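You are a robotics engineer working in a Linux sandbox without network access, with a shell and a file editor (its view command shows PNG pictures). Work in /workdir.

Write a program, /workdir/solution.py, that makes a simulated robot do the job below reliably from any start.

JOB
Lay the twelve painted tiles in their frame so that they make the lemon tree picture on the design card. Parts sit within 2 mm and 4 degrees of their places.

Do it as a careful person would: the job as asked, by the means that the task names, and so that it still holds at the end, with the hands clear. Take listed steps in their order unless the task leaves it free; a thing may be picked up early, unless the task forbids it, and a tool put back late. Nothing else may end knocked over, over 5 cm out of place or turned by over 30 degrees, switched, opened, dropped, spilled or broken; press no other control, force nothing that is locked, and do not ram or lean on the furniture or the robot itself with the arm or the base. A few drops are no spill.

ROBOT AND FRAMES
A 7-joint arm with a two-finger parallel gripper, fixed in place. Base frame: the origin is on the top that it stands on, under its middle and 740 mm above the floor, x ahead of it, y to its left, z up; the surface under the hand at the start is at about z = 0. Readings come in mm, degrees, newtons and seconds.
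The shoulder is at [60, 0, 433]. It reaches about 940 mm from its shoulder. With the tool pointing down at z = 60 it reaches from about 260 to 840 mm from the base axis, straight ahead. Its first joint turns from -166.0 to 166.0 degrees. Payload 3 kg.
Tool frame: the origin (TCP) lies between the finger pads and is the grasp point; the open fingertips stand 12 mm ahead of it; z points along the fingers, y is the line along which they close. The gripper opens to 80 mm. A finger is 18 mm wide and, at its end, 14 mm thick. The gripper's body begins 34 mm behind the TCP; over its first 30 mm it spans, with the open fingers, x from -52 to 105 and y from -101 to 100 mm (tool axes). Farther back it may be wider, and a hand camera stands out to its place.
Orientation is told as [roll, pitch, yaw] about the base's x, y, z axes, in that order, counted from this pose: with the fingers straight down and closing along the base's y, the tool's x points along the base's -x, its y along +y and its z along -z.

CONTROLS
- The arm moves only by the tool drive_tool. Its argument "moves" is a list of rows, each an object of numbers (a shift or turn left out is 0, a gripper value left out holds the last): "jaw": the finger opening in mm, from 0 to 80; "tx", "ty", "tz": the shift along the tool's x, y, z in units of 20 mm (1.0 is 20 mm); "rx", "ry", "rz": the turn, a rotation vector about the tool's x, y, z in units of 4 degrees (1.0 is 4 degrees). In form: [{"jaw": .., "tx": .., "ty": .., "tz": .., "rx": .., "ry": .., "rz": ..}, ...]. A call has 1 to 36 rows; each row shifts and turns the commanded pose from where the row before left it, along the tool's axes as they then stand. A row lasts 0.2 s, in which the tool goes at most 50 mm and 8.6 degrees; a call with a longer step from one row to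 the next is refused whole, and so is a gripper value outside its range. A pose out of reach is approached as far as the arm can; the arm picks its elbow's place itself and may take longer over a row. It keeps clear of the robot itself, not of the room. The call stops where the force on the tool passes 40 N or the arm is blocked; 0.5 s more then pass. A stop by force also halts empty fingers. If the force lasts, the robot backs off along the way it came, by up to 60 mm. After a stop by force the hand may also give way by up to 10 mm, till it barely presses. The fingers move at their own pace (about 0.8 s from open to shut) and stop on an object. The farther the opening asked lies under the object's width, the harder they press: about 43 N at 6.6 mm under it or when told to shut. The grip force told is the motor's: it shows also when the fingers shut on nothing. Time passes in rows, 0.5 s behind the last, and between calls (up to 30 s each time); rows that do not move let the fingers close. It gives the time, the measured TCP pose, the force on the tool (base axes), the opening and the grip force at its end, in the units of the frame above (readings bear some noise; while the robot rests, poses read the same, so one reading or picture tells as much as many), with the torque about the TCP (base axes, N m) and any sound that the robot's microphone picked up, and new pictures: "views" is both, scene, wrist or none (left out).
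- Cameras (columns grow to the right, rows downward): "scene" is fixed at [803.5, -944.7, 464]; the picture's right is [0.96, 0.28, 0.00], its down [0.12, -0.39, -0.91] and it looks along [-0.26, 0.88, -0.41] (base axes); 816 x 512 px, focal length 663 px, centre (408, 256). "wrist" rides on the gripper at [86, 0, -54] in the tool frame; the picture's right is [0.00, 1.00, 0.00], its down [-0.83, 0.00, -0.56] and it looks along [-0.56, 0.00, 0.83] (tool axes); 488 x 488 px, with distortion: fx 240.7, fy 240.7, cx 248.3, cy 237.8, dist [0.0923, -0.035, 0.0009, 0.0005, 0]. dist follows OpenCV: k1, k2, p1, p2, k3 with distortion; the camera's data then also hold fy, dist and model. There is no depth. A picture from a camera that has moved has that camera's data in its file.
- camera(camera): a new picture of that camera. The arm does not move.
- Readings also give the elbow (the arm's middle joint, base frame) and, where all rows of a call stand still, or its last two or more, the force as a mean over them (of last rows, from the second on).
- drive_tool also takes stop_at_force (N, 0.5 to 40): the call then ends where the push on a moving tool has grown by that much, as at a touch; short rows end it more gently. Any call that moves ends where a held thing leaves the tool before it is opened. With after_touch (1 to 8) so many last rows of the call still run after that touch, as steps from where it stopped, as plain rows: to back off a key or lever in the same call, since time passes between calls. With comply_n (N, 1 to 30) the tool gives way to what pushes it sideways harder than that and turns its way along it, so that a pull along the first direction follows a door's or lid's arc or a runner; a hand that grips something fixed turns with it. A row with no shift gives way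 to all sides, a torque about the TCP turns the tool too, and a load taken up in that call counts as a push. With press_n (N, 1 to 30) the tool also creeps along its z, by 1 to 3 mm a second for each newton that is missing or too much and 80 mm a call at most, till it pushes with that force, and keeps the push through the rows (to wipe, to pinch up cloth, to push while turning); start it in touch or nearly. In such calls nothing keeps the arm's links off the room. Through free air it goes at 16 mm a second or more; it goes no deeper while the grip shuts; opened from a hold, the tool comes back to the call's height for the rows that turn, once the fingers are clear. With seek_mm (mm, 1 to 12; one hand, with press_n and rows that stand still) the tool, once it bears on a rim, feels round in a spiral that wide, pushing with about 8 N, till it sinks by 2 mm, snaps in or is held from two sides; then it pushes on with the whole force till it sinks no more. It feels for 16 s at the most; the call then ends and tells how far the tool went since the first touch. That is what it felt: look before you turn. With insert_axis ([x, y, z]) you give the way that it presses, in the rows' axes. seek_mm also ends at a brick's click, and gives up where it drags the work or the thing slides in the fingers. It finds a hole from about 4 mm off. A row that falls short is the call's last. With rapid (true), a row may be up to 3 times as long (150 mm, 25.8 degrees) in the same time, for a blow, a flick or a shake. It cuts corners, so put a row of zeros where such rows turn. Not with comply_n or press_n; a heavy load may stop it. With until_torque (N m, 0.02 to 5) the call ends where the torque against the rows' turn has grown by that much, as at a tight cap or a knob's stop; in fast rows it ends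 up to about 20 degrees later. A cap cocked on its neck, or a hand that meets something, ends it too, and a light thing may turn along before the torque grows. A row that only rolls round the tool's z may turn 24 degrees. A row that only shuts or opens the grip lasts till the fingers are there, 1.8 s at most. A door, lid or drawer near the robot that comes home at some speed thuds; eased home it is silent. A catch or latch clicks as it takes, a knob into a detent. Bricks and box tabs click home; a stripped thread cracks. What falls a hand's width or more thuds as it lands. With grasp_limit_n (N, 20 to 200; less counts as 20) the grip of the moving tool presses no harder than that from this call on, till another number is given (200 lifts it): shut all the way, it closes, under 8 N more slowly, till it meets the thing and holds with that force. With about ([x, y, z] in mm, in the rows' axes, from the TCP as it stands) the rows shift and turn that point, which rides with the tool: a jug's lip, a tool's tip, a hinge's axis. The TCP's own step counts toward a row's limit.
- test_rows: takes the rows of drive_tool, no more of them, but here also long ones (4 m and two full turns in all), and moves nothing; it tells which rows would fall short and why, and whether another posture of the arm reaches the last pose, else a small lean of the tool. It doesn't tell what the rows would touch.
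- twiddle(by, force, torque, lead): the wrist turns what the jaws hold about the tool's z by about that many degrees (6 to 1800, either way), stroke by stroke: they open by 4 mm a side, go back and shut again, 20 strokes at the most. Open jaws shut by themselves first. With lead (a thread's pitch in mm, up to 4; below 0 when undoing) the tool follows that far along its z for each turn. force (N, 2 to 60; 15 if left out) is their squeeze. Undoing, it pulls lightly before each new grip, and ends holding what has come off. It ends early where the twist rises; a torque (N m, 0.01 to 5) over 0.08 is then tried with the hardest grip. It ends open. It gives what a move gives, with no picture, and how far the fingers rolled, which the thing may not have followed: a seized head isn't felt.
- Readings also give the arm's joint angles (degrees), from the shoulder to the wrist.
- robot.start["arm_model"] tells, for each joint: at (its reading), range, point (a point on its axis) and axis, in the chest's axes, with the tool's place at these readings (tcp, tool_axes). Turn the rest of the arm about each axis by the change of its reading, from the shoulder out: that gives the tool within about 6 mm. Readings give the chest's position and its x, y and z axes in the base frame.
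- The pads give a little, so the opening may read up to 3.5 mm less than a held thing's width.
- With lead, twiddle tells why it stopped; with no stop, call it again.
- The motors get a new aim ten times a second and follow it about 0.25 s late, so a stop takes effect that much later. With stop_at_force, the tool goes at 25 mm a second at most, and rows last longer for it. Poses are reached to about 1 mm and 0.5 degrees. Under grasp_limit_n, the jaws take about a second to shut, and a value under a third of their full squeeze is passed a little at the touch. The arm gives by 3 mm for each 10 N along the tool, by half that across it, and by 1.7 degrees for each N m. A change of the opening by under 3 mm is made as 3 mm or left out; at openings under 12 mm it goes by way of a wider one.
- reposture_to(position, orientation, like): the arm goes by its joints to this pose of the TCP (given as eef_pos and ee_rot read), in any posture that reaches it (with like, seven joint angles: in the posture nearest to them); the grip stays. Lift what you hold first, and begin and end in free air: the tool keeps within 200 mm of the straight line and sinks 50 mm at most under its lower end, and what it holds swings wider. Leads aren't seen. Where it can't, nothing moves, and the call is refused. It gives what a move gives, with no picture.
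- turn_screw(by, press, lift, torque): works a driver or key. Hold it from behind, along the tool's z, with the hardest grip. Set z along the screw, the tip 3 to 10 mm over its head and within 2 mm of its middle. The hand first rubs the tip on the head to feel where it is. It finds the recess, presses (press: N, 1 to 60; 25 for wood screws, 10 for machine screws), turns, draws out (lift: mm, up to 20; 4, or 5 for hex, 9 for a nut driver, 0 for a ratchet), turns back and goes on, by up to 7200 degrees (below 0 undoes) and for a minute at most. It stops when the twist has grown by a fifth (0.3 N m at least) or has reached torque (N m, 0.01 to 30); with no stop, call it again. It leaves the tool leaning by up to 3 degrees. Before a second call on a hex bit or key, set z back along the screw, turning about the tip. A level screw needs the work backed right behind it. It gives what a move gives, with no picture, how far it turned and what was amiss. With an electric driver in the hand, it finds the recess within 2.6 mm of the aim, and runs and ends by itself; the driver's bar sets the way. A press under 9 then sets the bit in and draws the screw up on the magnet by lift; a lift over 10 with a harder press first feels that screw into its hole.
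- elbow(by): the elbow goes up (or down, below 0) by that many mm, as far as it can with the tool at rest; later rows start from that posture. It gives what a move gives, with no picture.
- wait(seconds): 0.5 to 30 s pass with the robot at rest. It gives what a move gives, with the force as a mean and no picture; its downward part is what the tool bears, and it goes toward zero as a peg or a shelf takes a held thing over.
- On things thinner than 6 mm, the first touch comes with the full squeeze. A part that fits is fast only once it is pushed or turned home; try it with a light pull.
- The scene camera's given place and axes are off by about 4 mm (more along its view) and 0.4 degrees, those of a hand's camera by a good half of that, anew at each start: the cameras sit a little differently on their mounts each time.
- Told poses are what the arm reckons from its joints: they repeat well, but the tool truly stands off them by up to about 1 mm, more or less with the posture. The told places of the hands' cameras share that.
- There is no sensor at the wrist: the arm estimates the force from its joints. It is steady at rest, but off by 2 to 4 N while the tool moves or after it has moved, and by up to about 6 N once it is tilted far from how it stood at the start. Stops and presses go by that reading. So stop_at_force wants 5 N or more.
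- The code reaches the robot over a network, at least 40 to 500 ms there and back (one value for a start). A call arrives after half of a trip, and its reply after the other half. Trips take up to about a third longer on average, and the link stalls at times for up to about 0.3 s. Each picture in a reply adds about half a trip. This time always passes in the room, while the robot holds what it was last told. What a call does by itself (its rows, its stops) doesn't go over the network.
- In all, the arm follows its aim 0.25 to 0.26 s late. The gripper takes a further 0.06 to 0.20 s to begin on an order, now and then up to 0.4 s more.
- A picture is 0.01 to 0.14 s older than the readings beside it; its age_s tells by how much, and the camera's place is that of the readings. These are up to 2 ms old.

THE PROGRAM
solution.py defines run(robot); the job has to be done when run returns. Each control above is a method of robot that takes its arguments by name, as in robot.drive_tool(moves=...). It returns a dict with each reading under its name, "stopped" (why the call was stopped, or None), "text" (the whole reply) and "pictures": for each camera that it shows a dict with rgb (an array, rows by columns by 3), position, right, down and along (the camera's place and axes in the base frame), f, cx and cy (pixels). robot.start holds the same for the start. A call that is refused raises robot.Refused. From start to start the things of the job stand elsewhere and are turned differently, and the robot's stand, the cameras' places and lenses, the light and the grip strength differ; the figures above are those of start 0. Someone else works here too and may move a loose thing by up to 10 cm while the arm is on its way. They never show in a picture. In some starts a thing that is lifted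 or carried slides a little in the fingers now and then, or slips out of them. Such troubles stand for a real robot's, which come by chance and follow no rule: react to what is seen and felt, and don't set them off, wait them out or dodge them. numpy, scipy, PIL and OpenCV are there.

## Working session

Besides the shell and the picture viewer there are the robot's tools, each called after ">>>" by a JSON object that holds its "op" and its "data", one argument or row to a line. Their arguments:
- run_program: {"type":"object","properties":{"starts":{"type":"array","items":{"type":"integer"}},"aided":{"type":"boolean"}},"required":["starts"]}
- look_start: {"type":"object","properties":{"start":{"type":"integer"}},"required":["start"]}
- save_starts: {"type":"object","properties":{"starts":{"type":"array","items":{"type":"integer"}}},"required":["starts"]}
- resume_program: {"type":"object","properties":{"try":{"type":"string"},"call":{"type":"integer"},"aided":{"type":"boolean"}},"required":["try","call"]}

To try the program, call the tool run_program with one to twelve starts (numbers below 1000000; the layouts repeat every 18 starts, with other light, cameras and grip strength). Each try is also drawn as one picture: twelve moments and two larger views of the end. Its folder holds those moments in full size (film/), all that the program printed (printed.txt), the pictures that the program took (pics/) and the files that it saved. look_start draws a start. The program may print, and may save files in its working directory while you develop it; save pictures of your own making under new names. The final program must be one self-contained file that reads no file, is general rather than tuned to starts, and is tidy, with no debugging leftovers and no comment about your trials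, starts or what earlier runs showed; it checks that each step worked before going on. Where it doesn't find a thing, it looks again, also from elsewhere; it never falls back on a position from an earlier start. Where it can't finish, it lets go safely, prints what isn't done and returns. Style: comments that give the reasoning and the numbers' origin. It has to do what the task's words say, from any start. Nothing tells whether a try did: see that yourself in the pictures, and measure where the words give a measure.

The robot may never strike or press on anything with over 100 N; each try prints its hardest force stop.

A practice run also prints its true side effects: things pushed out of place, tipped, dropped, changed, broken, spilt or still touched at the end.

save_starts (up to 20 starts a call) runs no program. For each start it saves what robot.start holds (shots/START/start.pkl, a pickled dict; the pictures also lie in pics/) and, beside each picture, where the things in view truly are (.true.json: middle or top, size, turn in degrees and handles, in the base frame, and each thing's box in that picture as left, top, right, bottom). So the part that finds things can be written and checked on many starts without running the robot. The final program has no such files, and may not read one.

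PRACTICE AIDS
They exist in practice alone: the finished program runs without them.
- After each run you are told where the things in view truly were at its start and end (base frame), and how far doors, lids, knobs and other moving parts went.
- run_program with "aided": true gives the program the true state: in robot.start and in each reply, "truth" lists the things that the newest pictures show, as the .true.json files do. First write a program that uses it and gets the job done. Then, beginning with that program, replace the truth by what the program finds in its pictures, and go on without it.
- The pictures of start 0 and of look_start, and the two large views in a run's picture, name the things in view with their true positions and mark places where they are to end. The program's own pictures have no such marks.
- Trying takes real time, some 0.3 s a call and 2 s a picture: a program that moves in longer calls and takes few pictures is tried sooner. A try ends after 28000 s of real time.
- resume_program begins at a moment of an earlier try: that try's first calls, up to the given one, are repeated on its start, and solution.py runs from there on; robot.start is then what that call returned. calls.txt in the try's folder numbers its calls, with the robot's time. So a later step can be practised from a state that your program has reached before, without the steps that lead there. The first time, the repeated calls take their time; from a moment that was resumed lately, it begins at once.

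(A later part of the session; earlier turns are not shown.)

```bash
cd /workdir && cat src/b_vision.py
```

```text
# ---------------------------------------------------------------------------------------------
# Pictures
# ---------------------------------------------------------------------------------------------

def finger_hulls(jaw):
    """Pad and stem of both fingers in the hand's axes, each as the corners of a convex piece."""
    half = jaw / 2
    pad = corners((-10, half - 1, -TIP), (10, half + 15, 12))
    stem = np.r_[corners((-10, half + 5, 8), (10, half + 16, 12)),
                 corners((-12, half, 26), (12, half + 28, 40))]
    return [piece * [1, side, 1] for piece in (pad, stem) for side in (1, -1)]


class View:
    """A picture with its camera. For the hand's camera, hand is the hand's pose at that time."""

    def __init__(self, picture, mount=np.zeros(6), hand=None, jaw=80.0):
        self.rgb = picture["rgb"].astype(np.float32)
        self.lens = picture
        self.hand = hand
        self.remount(mount)
        self.open = np.ones(self.rgb.shape[:2], np.uint8)
        if hand is not None:
            # The hand's body fills the picture's lower edge, and its fingers stand in the way.
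            body = self.project(to_base(hand, (-22.0, 0.0, 34.0)))
            self.open[int(body[1]) - 8:] = 0
            for piece in finger_hulls(jaw):
                self.cover(to_base(hand, piece), 3)

    def remount(self, mount):
        """Correct the told place of the camera by a small pose in the camera's own axes."""
        told = np.stack([self.lens["right"], self.lens["down"], self.lens["along"]], 1)
        self.origin = np.asarray(self.lens["position"]) + told @ mount[:3]
        self.axes = told @ axes(mount)

    def project(self, points):
        """Pixels of base points; far outside the picture for points that the lens cannot see."""
        local = (np.asarray(points, float) - self.origin) @ self.axes
        depth = np.maximum(local[..., 2], 1.0)
        x, y = local[..., 0] / depth, local[..., 1] / depth
        r2 = x * x + y * y
        if "dist" in self.lens:
            k1, k2, p1, p2, k3 = self.lens["dist"]
            r2 = np.minimum(r2, 2.2)    # the polynomial folds back beyond the picture's corners
            gain = 1 + r2 * (k1 + r2 * (k2 + r2 * k3))
            x, y = (x * gain + 2 * p1 * x * y + p2 * (r2 + 2 * x * x),
                    y * gain + 2 * p2 * x * y + p1 * (r2 + 2 * y * y))
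        pixels = np.stack([self.lens["cx"] + self.lens["f"] * x,
                           self.lens["cy"] + self.lens.get("fy", self.lens["f"]) * y], -1)
        return np.where(local[..., 2:] > 1.0, np.clip(pixels, -2000, 3000), -2000)

    def ray(self, pixel):
        """Direction through a pixel, without the distortion: good enough for a first guess."""
        x, y = (np.asarray(pixel) - (self.lens["cx"], self.lens["cy"])) / self.lens["f"]
        return self.axes @ (x, y, 1.0)

    def cover(self, hull, margin):
        """Leave out of all later measuring what a convex thing hides."""
        outline = cv2.convexHull(np.round(self.project(hull)).astype(np.int32))
        cv2.fillConvexPoly(self.open, outline, 0)
        cv2.polylines(self.open, [outline], True, 0, 2 * margin)

    def sample(self, points, image=None):
        """Values of the picture (or an image made of it) at a 2-D array of base points,
        and which of the points are in sight."""
        pixels = self.project(points).astype(np.float32)
        values = cv2.remap(self.rgb if image is None else image, pixels, None, cv2.INTER_LINEAR,
                           borderMode=cv2.BORDER_REPLICATE)
        return values, cv2.remap(self.open, pixels, None, cv2.INTER_NEAREST) > 0


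def blur(image, sigma):
    return cv2.GaussianBlur(image, (0, 0), sigma, borderType=cv2.BORDER_REFLECT)


class Edges:
    """Where a picture shows the edges of a flat model.

    Each model point has a normal in the model's xy plane along which the image gets brighter.
    The steepest rise within reach of the point is taken, if it is at least least per mm.
    """

    def __init__(self, view, image, pose, points, normals, reach, least):
        self.view = view
        along = np.cross(UP, normals)
        offsets = np.linspace(-reach, reach, 25)
        across = points[:, None] + offsets[:, None] * normals[:, None]
        strips = [view.sample(to_base(pose, across + t * along[:, None]), image)
                  for t in (-3.0, -1.5, 0.0, 1.5, 3.0)]
        rise = np.gradient(np.mean([values for values, _ in strips], 0), offsets, axis=1)
        rise = cv2.blur(rise, (5, 1), borderType=cv2.BORDER_REPLICATE)
        top = np.clip(rise.argmax(1), 1, len(offsets) - 2)
        before, peak, after = (rise[np.arange(len(top)), top + i] for i in (-1, 0, 1))
        self.in_sight = np.all([seen for _, seen in strips], (0, 2))
        self.found = self.in_sight & (peak > least) & (peak >= before) & (peak >= after)
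        between = 0.5 * (before - after) / np.minimum(before - 2 * peak + after, -1e-6)
        spot = points + (offsets[top] + between * (offsets[1] - offsets[0]))[:, None] * normals
        self.points = points[self.found]
        self.pixels = view.project(to_base(pose, spot[self.found]))
        tangent = view.project(to_base(pose, (spot + along)[self.found])) - self.pixels
        self.normals = tangent[:, ::-1] * (1, -1) / np.linalg.norm(tangent, axis=1)[:, None]

    def misses(self, pose):
        """How many pixels each found edge lies off the model at this pose."""
        return ((self.view.project(to_base(pose, self.points)) - self.pixels) * self.normals).sum(1)


def outline(width, height, spacing, short=6.0):
    """Points along the sides of a centred rectangle, short of its corners, and outward normals."""
    points, normals = [], []
    for normal, depth, length in (((1, 0, 0), width, height), ((-1, 0, 0), width, height),
                                  ((0, 1, 0), height, width), ((0, -1, 0), height, width)):
        for t in np.linspace(short - length / 2, length / 2 - short, round(length / spacing)):
            points.append(np.multiply(normal, depth / 2) + t * np.cross(UP, normal))
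            normals.append(normal)
    return np.array(points), np.array(normals, float)


# ---------------------------------------------------------------------------------------------
# The card
# ---------------------------------------------------------------------------------------------

def card_pose(x, y, yaw):
    return np.array([x, y, CARD_MIDDLE_Z, CARD_LEAN, 0.0, yaw])


def fit_card(view, pose, spread):
    """Fit the edges of the blue border. Gives the pose and the share of the border that fits."""
    width, height = COLUMNS * CARD_CELL, ROWS * CARD_CELL
    outer, outward = outline(width, height, 10.0, 16.0)
    points = np.r_[outer + 0.3 * outward, outer - CARD_BORDER * outward]    # 0.3: a printed hairline
    normals = np.r_[outward, -outward]
    red = np.ascontiguousarray(view.rgb[..., 0])    # dark in the border, bright on both sides
    expected = pose
    for reach in (9.0, 5.0, 3.0):
        edges = Edges(view, red, pose, points, normals, reach, 3.0)
        if edges.found.sum() < 20:
            return pose, 0.0
        pose = fit(lambda p: edges.misses(p) / (reach / 10), pose, spread, expected)
    return pose, np.sum(np.abs(edges.misses(pose)) < 1.5) / len(points)


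def find_card(view):
    """The card's pose from its blue border, or None."""
    red, green, blue = np.moveaxis(blur(view.rgb, 0.7), -1, 0)
    mask = ((blue > 1.5 * red + 10) & (blue > 1.15 * green) & (view.open > 0)).astype(np.uint8)
    distance = cv2.distanceTransform(1 - mask, cv2.DIST_L2, 5)
    ring, _ = outline(COLUMNS * CARD_CELL - CARD_BORDER, ROWS * CARD_CELL - CARD_BORDER, 20.0)

    def off_blue(pose):
        pixels, seen = view.sample(to_base(pose, ring)[None], distance)
        return np.where(seen, pixels * np.linalg.norm(pose[:3] - view.origin) / view.lens["f"], 15.0)[0]

    # Try the card at all distances and turns behind each of the largest blue patches.
    boxes = cv2.connectedComponentsWithStats(cv2.dilate(mask, np.ones((5, 5), np.uint8)))[2][1:]
    guesses = []
    for left, top, width, height, _ in sorted(boxes, key=lambda box: -box[2] * box[3])[:3]:
        ray = view.ray((left + width / 2, top + height / 2))
        facing = np.degrees(np.arctan2(ray[1], ray[0])) - 90
        for far, turn in itertools.product(np.geomspace(200, 2500, 48), range(-70, 71, 14)):
            guesses.append(card_pose(*(view.origin + far * ray)[:2], facing + turn))
    guesses.sort(key=lambda pose: np.minimum(off_blue(pose), 30.0).mean())
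    best, best_share = None, 0.3    # the arm or the picture's edge may hide half of the border
    for guess in guesses[:6]:
        rough = fit(lambda p: off_blue(p) / 4.0, guess, (60, 60, 8, 0, 0, 20), rounds=25, step=0.5)
        pose, share = fit_card(view, rough, (30, 30, 8, 1, 0.5, 10))
        if share > best_share and abs(pose[2] - CARD_MIDDLE_Z) < 30:
            best, best_share = pose, share
    return best


# ---------------------------------------------------------------------------------------------
# The tiles
# ---------------------------------------------------------------------------------------------

FACE_STEP = 0.75            # mm between the samples of a tile's face
FACE = grid(TILE - 3.0, TILE - 3.0, FACE_STEP)      # without the rounded edge


def read_design(view, card):
    """The twelve faces as the card shows them. A tile lacks the part of its cell in the joint."""
    faces = [view.sample(to_base(card, FACE * CARD_CELL / PITCH + cell_middle(cell, CARD_CELL)))
             for cell in CELLS]
    return [face for face, _ in faces], min(seen.mean() for _, seen in faces)


def pattern(face, seen, grain):
    """A face's detail at the scale of grain (mm), freed of its lighting and scaled to unit size."""
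    weight = seen.astype(np.float32)[..., None]
    fine, broad = (blur(face * weight, sigma) / (blur(weight, sigma)[..., None] + 1e-4)
                   for sigma in (grain / FACE_STEP, 5 * grain / FACE_STEP))
    detail = ((fine - broad) / (broad.mean(-1, keepdims=True) + 20.0))[::2, ::2][seen[::2, ::2]]
    return detail.ravel() / (np.sqrt(np.mean(detail ** 2)) + 1e-6)


def fit_tile(view, face, pose, spread, grains=(2.5, 1.0), origin=None):
    """Move a tile's pose until its face fits the picture. Gives the pose and the correlation.

    With origin, the pose is told in the axes of that pose.
    """
    def look(p):
        return view.sample(to_base(p if origin is None else compose(origin, p), FACE))

    expected, match = pose, 0.0
    for grain in grains:
        seen = look(pose)[1]
        if seen.mean() < 0.5:
            return pose, 0.0
        wanted = pattern(face, seen, grain)
        # Neighbouring samples are not independent, hence the weight well under 1 / noise.
        pose = fit(lambda p: (pattern(look(p)[0], seen, grain) - wanted) / (0.8 * grain),
                   pose, spread, expected, rounds=10, step=0.25)
        match = float(np.mean(pattern(look(pose)[0], seen, grain) * wanted))
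    return pose, match


def top_view(view, middle, height, size, step):
    """The level plane at a height as seen from straight above, and where it is in sight."""
    points = grid(size, size, step / 2) + (middle[0], middle[1], height)
    image, seen = view.sample(points)
    shape = (len(points) // 2,) * 2
    return (cv2.resize(image, shape, interpolation=cv2.INTER_AREA),
            cv2.resize(seen.astype(np.float32), shape, interpolation=cv2.INTER_AREA) > 0.9)


def turned(image, yaw):
    """A top view with the direction yaw made its right, by a turn about its middle."""
    middle = (len(image) - 1) / 2
    matrix = cv2.getRotationMatrix2D((middle, middle), -float(yaw), 1.0)
    return cv2.warpAffine(image, matrix, image.shape[1::-1], borderMode=cv2.BORDER_REPLICATE)


def window_pose(middle, height, yaw, step, image, window, row, column):
    """The pose of a window whose top left corner is at (row, column) of a turned top view."""
    x = (column + window[1] / 2 - image.shape[1] / 2) * step
    y = (image.shape[0] / 2 - row - window[0] / 2) * step
    return compose(level(middle[0], middle[1], height, yaw), level(x, y, 0.0, 0.0))


def unit_rows(patches):
    patches = patches - patches.mean((1, 2), keepdims=True)
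    rows = patches.reshape(len(patches), -1)
    return rows / (np.linalg.norm(rows, axis=1, keepdims=True) + 1e-6)


def spot_tiles(view, faces, cells, middle, size, height=TILE_THICK):
    """For each of the cells, the few rough poses at which a picture looks most like its tile."""
    count = 12
    step = (TILE - 3.0) / count
    image, seen = top_view(view, middle, height, size, step)
    image = blur(image, 0.6)
    # Bare wood is of one hue, and every tile has several: only such places are worth trying.
    hue = np.log((image[..., 2] + 20) / (image[..., 0] + 20))
    box = (count - 2, count - 2)
    varied = cv2.blur(hue ** 2, box) - cv2.blur(hue, box) ** 2 > 0.07 ** 2
    worth = (varied & (cv2.blur(seen.astype(np.float32), box) > 0.8)).astype(np.float32)
    small = [blur(cv2.resize(faces[cell], (count, count), interpolation=cv2.INTER_AREA), 0.6)
             for cell in cells]
    wanted = unit_rows(np.array([np.rot90(face, k) for face in small for k in range(4)]))
    hits = {cell: [] for cell in cells}
    for yaw in np.arange(0.0, 90.0, 10.0):
        windows = np.lib.stride_tricks.sliding_window_view(turned(image, yaw), (count, count, 3))
        inside = turned(worth, yaw)[count // 2:, count // 2:][:len(windows), :len(windows)]
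        rows, columns = np.nonzero(inside > 0.5)
        if not len(rows):
            continue
        scores = np.concatenate([unit_rows(windows[rows[i:i + 4000], columns[i:i + 4000], 0]) @ wanted.T
                                 for i in range(0, len(rows), 4000)])
        for index, best in enumerate(scores.argmax(0)):
            pose = window_pose(middle, height, yaw, step, image, (count, count), rows[best], columns[best])
            pose[5] += 90.0 * (index % 4)
            hits[cells[index // 4]].append((scores[best, index], pose))
    spots = {cell: [] for cell in cells}
    for cell in cells:
        for score, pose in sorted(hits[cell], key=lambda hit: -hit[0]):
            known = any(apart(pose, other) < 15 and abs(wrap(pose[5] - other[5])) < 45 for other in spots[cell])
            if score > 0.6 and not known and len(spots[cell]) < 4:
                spots[cell].append(pose)
    return spots


# ---------------------------------------------------------------------------------------------
# The frame
# ---------------------------------------------------------------------------------------------

def spot_frame(view, middle, size, filled=()):
    """The rough pose, up to half a turn, at which a picture looks most like the frame.

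    Also gives a score, which is 1 for a whole frame in plain sight and near 0 for no frame.
    """
    step = 4.0
    image, seen = top_view(view, middle, RIB_Z, size, step)
    # Log ratios to green hardly change with the light. Measured (red, blue): rim (0.3, -0.35),
    # table (0.2, -0.6), lattice (0, 0), each within about 0.08 in red and 0.2 in blue.
    red, blue = (np.log((image[..., i] + 8) / (image[..., 1] + 8)) for i in (0, 2))
    brown = np.clip((red + 0.3 * blue - 0.07) / 0.08, 0, 1) * (blue < -0.1)
    grey = np.clip((0.3 - np.abs(red) - np.abs(blue)) / 0.15, 0, 1)
    wood = (1 - brown) * (blue < -0.3) * (red > 0.03)
    kinds = (np.dstack([brown, grey, wood]) * seen[..., None]).astype(np.float32)

    def within(points, extent):
        return np.all(np.abs(points[..., :2]) < np.divide(extent, 2), -1)

    points = grid(FRAME[0] + 38, FRAME[1] + 40, 1.0)
    whole, lining = within(points, FRAME), within(points, LINING)
    votes = np.zeros(points.shape, np.float32)
    votes[lining] = np.array([-1.0, 1.0, -1.0]) * 0.35 / lining.sum()
    for cell in filled:     # a tile may show any colour but the table's
        votes[within(points - cell_middle(cell), (PITCH, PITCH))] *= (0, 0, 1)
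    votes[whole & ~lining] = np.array([1.0, -1.0, -1.0]) * 0.45 / (whole & ~lining).sum()
    votes[~whole] = np.array([0.0, -1.0, 1.0]) * 0.2 / (~whole).sum()
    votes = cv2.resize(votes, None, fx=1 / step, fy=1 / step, interpolation=cv2.INTER_AREA) * step ** 2

    def attempt(yaw):
        scores = cv2.matchTemplate(turned(kinds, yaw), votes, cv2.TM_CCORR)
        row, column = np.unravel_index(scores.argmax(), scores.shape)
        return (window_pose(middle, RIB_Z, yaw, step, kinds, votes.shape, row, column),
                float(scores[row, column]))

    rough = max(map(attempt, np.arange(0, 360 if filled else 180, 6)), key=lambda hit: hit[1])[0]
    return max(map(attempt, rough[5] + np.arange(-4, 5)), key=lambda hit: hit[1])


def lattice_edges(view, pose, empty, reach):
    """The rims of the empty pockets: the ribs' tops are brighter than the walls and the floor."""
    points, outward = outline(POCKET, POCKET, 9.0, 8.0)
    return Edges(view, view.rgb.mean(-1), pose,
                 np.concatenate([points + cell_middle(cell) for cell in empty]),
                 np.tile(outward, (len(empty), 1)), reach, 6.0)
```

```bash
cd /workdir && cat src/c_arm.py; echo ------; diff <(cat src/a_head.py src/b_vision.py src/c_arm.py) solution.py | tail -120
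```

```text
# ---------------------------------------------------------------------------------------------
# Reach and room
# ---------------------------------------------------------------------------------------------

# From the arm's model: shoulder to elbow, elbow to wrist, and the wrist's place relative to the
# TCP. The forearm's joint axis lies 12 degrees off the line from the elbow to the wrist.
UPPER_ARM, FOREARM, FOREARM_KINK = 326.6, 392.8, 12.1
WRIST_BACK, WRIST_ASIDE = 207.0, 88.0


def unit(vectors):
    return vectors / np.linalg.norm(vectors, axis=-1, keepdims=True)


def arm_shape(poses):
    """Wrist, elbow and slack of the arm in its plain elbow-up posture, for many hand poses.

    The slack is how far (mm or degrees) the tightest limit is away, below 0 out of reach.
    """
    frames = axes(poses)
    back = frames[:, :, 2]
    span = poses[:, :3] - SHOULDER
    outward = unit(span - (span * back).sum(1, keepdims=True) * back)
    wrist = poses[:, :3] + WRIST_BACK * back - WRIST_ASIDE * outward
    stretch = np.linalg.norm(wrist - SHOULDER, axis=1)
    line = unit(wrist - SHOULDER)
    above = unit(UP - line[:, 2:] * line)
    part = np.minimum((stretch ** 2 + UPPER_ARM ** 2 - FOREARM ** 2) / (2 * stretch), UPPER_ARM)
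    elbow = SHOULDER + part[:, None] * line + np.sqrt(UPPER_ARM ** 2 - part ** 2)[:, None] * above
    forearm = wrist - elbow
    joint6 = np.degrees(np.arctan2((forearm * outward).sum(1), -(forearm * back).sum(1))) - FOREARM_KINK
    joint7 = np.degrees(np.arctan2((outward * frames[:, :, 1]).sum(1), (outward * frames[:, :, 0]).sum(1)))
    nominal = bearing(poses) - poses[:, 5]      # yaw counts whole turns, as joint 7 does
    joint7 = nominal + wrap(joint7 - nominal)
    # The joints' ranges, less a reserve: the arm bends its elbow sideways as it sees fit.
    slack = np.min([708.0 - stretch, stretch - 222.0, joint6 + 26.0, joint7 + 198.0, 108.0 - joint7,
                    155.0 - np.abs(bearing(poses))], 0)
    return wrist, elbow, slack


def shell(low, high, spacing):
    """Points all over the surface of a box."""
    lines = [np.linspace(a, b, int(np.ceil((b - a) / spacing)) + 1) for a, b in zip(low, high)]
    points = np.array(list(itertools.product(*lines)))
    return points[np.any(np.isclose(points, low) | np.isclose(points, high), 1)]


# The hand behind the fingers, from the robot's description and from side views of it.
HAND = np.concatenate([
    shell((-24, -101, 34), (24, 101, 62), 24),          # body, which widens towards the wrist
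    shell((-32, -104, 62), (32, 104, 100), 32),
    shell((-38, -110, 100), (38, 110, 142), 42),        # grip buttons and cable
    shell((30, -18, 40), (52, 18, 82), 22),             # box on the side away from the camera
    shell((-116, -15, 62), (-78, 15, 90), 30),          # camera
    shell((-105, -15, 47), (-84, 15, 62), 30),
    shell((-78, -6, 74), (-32, 6, 100), 26),            # its bracket
])


def finger_points(jaw):
    half = jaw / 2
    finger = np.r_[shell((-9, half, -TIP), (9, half + 14, 10), 11), shell((-11, half, 22), (11, half + 27, 34), 27)]
    return np.r_[finger, finger * (1, -1, 1)]


class Solid:
    """A convex obstacle: the points with normals . p <= limits in the axes of its pose."""

    def __init__(self, pose, low, high, cuts=()):
        normals = np.r_[np.eye(3), -np.eye(3), np.reshape([normal for normal, _ in cuts], (-1, 3))]
        self.normals = normals @ axes(pose).T
        self.limits = np.r_[high, np.negative(low), [limit for _, limit in cuts]] + self.normals @ pose[:3]
        self.middle = to_base(pose, np.add(low, high) / 2)
        self.radius = np.linalg.norm(np.subtract(high, low)) / 2

    def distance(self, points):
        """Never more than the true distance of the points, and below 0 inside."""
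        return (points @ self.normals.T - self.limits).max(-1)


def card_solid(card):
    # Seen from the side, card and prop make a wedge. The picture's middle lies 72 mm behind its
    # front edge. 8 mm all round allow for the error of the card's pose.
    facing = (0.0, -np.sin(np.radians(CARD_LEAN)), np.cos(np.radians(CARD_LEAN)))
    return Solid(level(*card[:3], card[5]), (-CARD_WIDTH / 2 - 8, -80.0, -card[2] - 50),
                 (CARD_WIDTH / 2 + 8, CARD_DEPTH - 60.0, CARD_HEIGHT + 8 - card[2]), [(facing, 8.0)])


def tile_solid(tile):
    half = TILE / 2 + 2.5
    return Solid(tile, (-half, -half, -50.0), (half, half, 1.0))


def frame_solid(frame, top):
    x, y = np.divide(FRAME, 2) + 2.0
    return Solid(level(*frame[:3], frame[5]), (-x, -y, -50.0), (x, y, top + 1.0 - RIB_Z))


# The robot's own stand, triangulated from the scene camera, with 4 mm added: a plate that juts
# out over the table, the drum under it, and the arm's foot on it.
ORIGIN = np.zeros(6)
PLATE = Solid(ORIGIN, (-204.0, -133.0, 66.0), (144.0, 224.0, 106.0))
STAND = [PLATE,
         Solid(ORIGIN, (-125, -125, -50), (125, 125, 70), [(heading(a), 125.0) for a in range(45, 360, 90)]),
         Solid(level(*SHOULDER, 0.0), (-150, -80, -340), (72, 80, 60),
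               [(heading(a), 76.0) for a in (-60, -30, 30, 60)])]


def clearance(poses, points, solids):
    """For each hand pose, the least distance of the hand's points and the arm from the solids."""
    frames = axes(poses)
    hand = poses[:, None, :3] + points @ frames.transpose(0, 2, 1)
    wrist, elbow, _ = arm_shape(poses)
    # Balls along the last links and the forearm, whose shell bulges to one side near the wrist.
    balls = np.stack([poses[:, :3] + back * frames[:, :, 2] for back in (145.0, 190.0, 235.0)]
                     + [wrist + share * (elbow - wrist) for share in (0.0, 0.2, 0.4, 0.6, 0.8)], 1)
    least = hand[..., 2].min(1)     # the table
    for solid in solids:
        # The arm keeps its links clear of the stand by itself; elsewhere allow for its elbow swing.
        radii = [48, 52, 52, 52, 52, 52, 52, 52] if solid in STAND else [48, 55, 55, 85, 105, 105, 90, 90]
        least = np.minimum(least, (solid.distance(balls) - radii).min(1))
        near = np.linalg.norm(poses[:, :3] - solid.middle, axis=1) < solid.radius + 230.0
        if near.any():
            least[near] = np.minimum(least[near], solid.distance(hand[near]).min(1))
    return least


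def between(start, goal, stride, swing):
    """Poses from just after start to goal, at most stride mm and swing degrees apart."""
    turn = np.linalg.norm(goal[3:] - start[3:])
    count = max(1, int(np.ceil(max(np.linalg.norm(goal[:3] - start[:3]) / stride, turn / swing))))
    return start + np.linspace(0.0, 1.0, count + 1)[1:, None] * (goal - start)


def effort(start, goal):
    """A move's length, with a degree of turn counted as the 2 mm that it moves the hand's ends."""
    return float(np.hypot(np.linalg.norm(goal[:3] - start[:3]), 2.0 * np.linalg.norm(goal[3:] - start[3:])))


def find_route(start, goal, points, solids):
    """Waypoints from start to goal that keep within reach and off the solids, or None.

    A route is straight, or else it first draws away and last comes in without turning.
    """
    ends = np.array([start, goal])
    end_room, end_slack = clearance(ends, points, solids), arm_shape(ends)[2]
    checked = {}

    def passable(a, b, wanted):
        key = (a.tobytes(), b.tobytes())
        if key not in checked:
            poses = between(a, b, 15.0, 6.0)
            # Near an end that is tight in itself, ask only that the way gets no tighter.
            away = np.array([[effort(pose, end) for end in ends] for pose in poses])
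            slack = arm_shape(poses)[2] - np.minimum(0.0, (end_slack - 3.0 + 0.05 * away).min(1))
            checked[key] = slack.min() >= 0 and (clearance(poses, points, solids),
                                                 (end_room - 1.0 + 0.1 * away).min(1))
        return checked[key] and np.all(checked[key][0] >= np.minimum(wanted, checked[key][1]))

    def stops(pose):
        aside = [np.zeros(3)] + [far * heading(a) for far in (70.0, 170.0) for a in range(0, 360, 45)]
        heights = {max(pose[2], z) for z in (0.0, min(max(start[2], goal[2]), 150.0), CARD_HEIGHT + 75.0)}
        return [shifted(pose, step + UP * (z - pose[2])) for z in sorted(heights) for step in aside]

    def cost(route):
        # Height counts double: what slips from the fingers should not fall far.
        return sum(effort(a, b) + abs(a[2] - b[2]) for a, b in zip([start] + route, route))

    routes = sorted(([a, b, goal] for a in stops(start) for b in stops(goal)), key=lambda r: round(cost(r)))
    for wanted in (14.0, 3.0):
        for a, b, _ in [[start, goal, goal]] + routes:
            if passable(start, a, wanted) and passable(b, goal, wanted) and passable(a, b, wanted):
                return [b for a, b in zip([start, a, b], [a, b, goal]) if effort(a, b) > 0] or [goal]
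    return None


# ---------------------------------------------------------------------------------------------
# The robot
# ---------------------------------------------------------------------------------------------

class Arm:
    """Moves by absolute poses, on a robot that takes only steps from its commanded pose."""

    def __init__(self, robot):
        self.robot = robot
        self.mount = np.zeros(6)
        self.pose = np.zeros(6)
        self.take(robot.start)
        self.pose[5] += 360.0 * np.round((bearing(self.pose) - self.joints[6] - self.pose[5]) / 360.0)
        self.aim = self.pose.copy()

    def take(self, reply):
        roll, pitch, yaw = reply["ee_rot"]
        self.pose = np.array([*reply["eef_pos"], roll, pitch, self.pose[5] + wrap(yaw - self.pose[5])])
        self.joints = reply["joint angles"]
        self.jaw = reply["gripper_width"]

    def rows(self, poses):
        rows = []
        for a, b in zip([self.aim, *poses], poses):
            tool = axes(a) @ TOOL_AXES
            shift = tool.T @ (b[:3] - a[:3]) / 20.0
            turn = Rotation.from_matrix(tool.T @ axes(b) @ TOOL_AXES).as_rotvec(degrees=True) / 4.0
            rows.append(dict(zip(("tx", "ty", "tz", "rx", "ry", "rz"), map(float, (*shift, *turn)))))
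        return rows

    def drive(self, poses, jaw=None, **options):
        """Go through the poses, one row each. Tells whether the hand got to the last one."""
        for first in range(0, len(poses), 36):
            part = poses[first:first + 36]
            rows = self.rows(part)
            if jaw is not None:
                rows[0]["jaw"] = float(jaw)
            reply = self.robot.drive_tool(moves=rows, **options)
            self.pose = part[-1]    # so that the yaw is read with the right number of whole turns
            self.take(reply)
            error = self.pose - part[-1]
            if reply["stopped"] or np.abs(error).max() > 4.0:
                self.aim = self.pose.copy()
                return False
            # The hand lands about 0.3 mm from the commanded pose, at random, so a reading tells
            # only part of where that is. After a long move, the reading is the better guess.
            self.aim = part[-1] + error * (0.35 if effort(self.aim, part[-1]) < 60.0 else 0.7)
        return True

    def move(self, waypoints, stride=40.0, jaw=None, **options):
        """Go along straight pieces, each with a gentle start and end."""
        poses = []
        for a, b in zip([self.aim, *waypoints], waypoints):
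            piece = between(a, b, stride, 8.0 * min(1.0, stride / 30.0 + 0.2))
            if len(piece) > 2:
                first, last = piece[0] - a, piece[-1] - piece[-2]
                piece = np.r_[[a + 0.35 * first], piece[:-1], [b - 0.35 * last], [b]]
            poses.extend(piece)
        return self.drive(poses, jaw, **options)

    def feel(self, goal, force=6.0):
        """Go slowly to goal and stop at a touch. Tells whether there was one."""
        return not self.drive(between(self.aim, goal, 2.5, 2.0), stop_at_force=force)

    def set_jaw(self, opening):
        self.take(self.robot.drive_tool(moves=[{"jaw": float(opening)}]))

    def can_follow(self, waypoints):
        """Whether the robot itself finds the way within its reach and clear of its own body."""
        poses = np.concatenate([between(a, b, 400.0, 25.0) for a, b in zip([self.aim, *waypoints], waypoints)])
        return len(poses) > 36 or "fall short" not in self.robot.test_rows(moves=self.rows(poses))["text"]

    def look(self):
        picture = self.robot.camera(camera="wrist")["pictures"]["wrist"]
        return View(picture, self.mount, self.pose.copy(), self.jaw)

    def look_over(self):
        return View(self.robot.camera(camera="scene")["pictures"]["scene"])


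------
740a741,775
> def run(robot):
>     np.set_printoptions(precision=1,suppress=True,linewidth=160)
>     a=Arm(robot)
>     def say(t): print(t,a.pose,'q',a.joints,'slack',arm_shape(a.pose[None])[2])
>     def truth(c):
>         r=robot.camera(camera='wrist'); print([(t['centre'],t['yaw'],t['tilt']) for t in r['truth'] if apart(t['centre'],c)<130])
>     c=np.array([809,-359.,0]); b=bearing(c); e=heading(b)
>     a.move([level(*(c-250*e)[:2],150,b)],jaw=0); say('a')
>     a.move([level(*(c-200*e)[:2],120,b+180)]); say('b')
>     for tilt in (20,30,40):
>         for back in (0,10,20):
>             g=np.r_[(c-back*e)[:2],22,0,tilt,b+180]
>             r=robot.test_rows(moves=a.rows(between(a.aim,g,100,20))); print(tilt,back,arm_shape(g[None])[2],r['text'][:170])
>     print({k:v for k,v in r.items() if k!='truth'})
>     def slide(c,e,pitch,yaw,off,dist,press):
>         h=np.r_[0,0,0,0,pitch,yaw]; tip=to_base(h,(9*np.sign(pitch),0,-TIP))
>         g=shifted(h,c+off*e+UP*12.5-tip)
>         a.move([shifted(g,60*e+UP*45)]); say('pre')
>         a.move([raised(g,10)]); say('over'); truth(c)
>         t=a.feel(raised(g,-6)); say(f'touch {t} {a.pose[2]-g[2]:.1f}')
>         p=raised(a.pose,-press); a.drive([p]); print(robot.wait(seconds=.5)['ft_force'])
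>         a.move([shifted(p,dist*e)],stride=10); say('slid'); print(robot.wait(seconds=.5)['ft_force']); truth(c)
>         a.move([raised(a.aim,50)])
>     slide(c,-e,35,b+180,12,90,2)
>     c=np.array([839,-259.,0]); b=bearing(c); e=heading(b)
>     slide(c,-e,35,b+180,12,60,1)
>     a.move([level(450,-100,120,120)])
>     c=np.array([260,-29.,0])
>     slide(c,heading(10),-15,172,8,60,2)
>     a.move([level(450,-100,120,0)])
>     c=np.array([291,140.,0])
>     slide(c,heading(50),0,30,5,60,2)
>     for x,y in ((330,0),(450,220),(450,-320),(720,-120),(300,-250)):
>         for yaw in (0,150):
>             a.move([level(x,y,60,bearing([x,y])+yaw*(x!=720))]); a.move([raised(a.aim,-42)]); a.feel(raised(a.aim,-10)); say('table'); a.move([raised(a.aim,60)])
```

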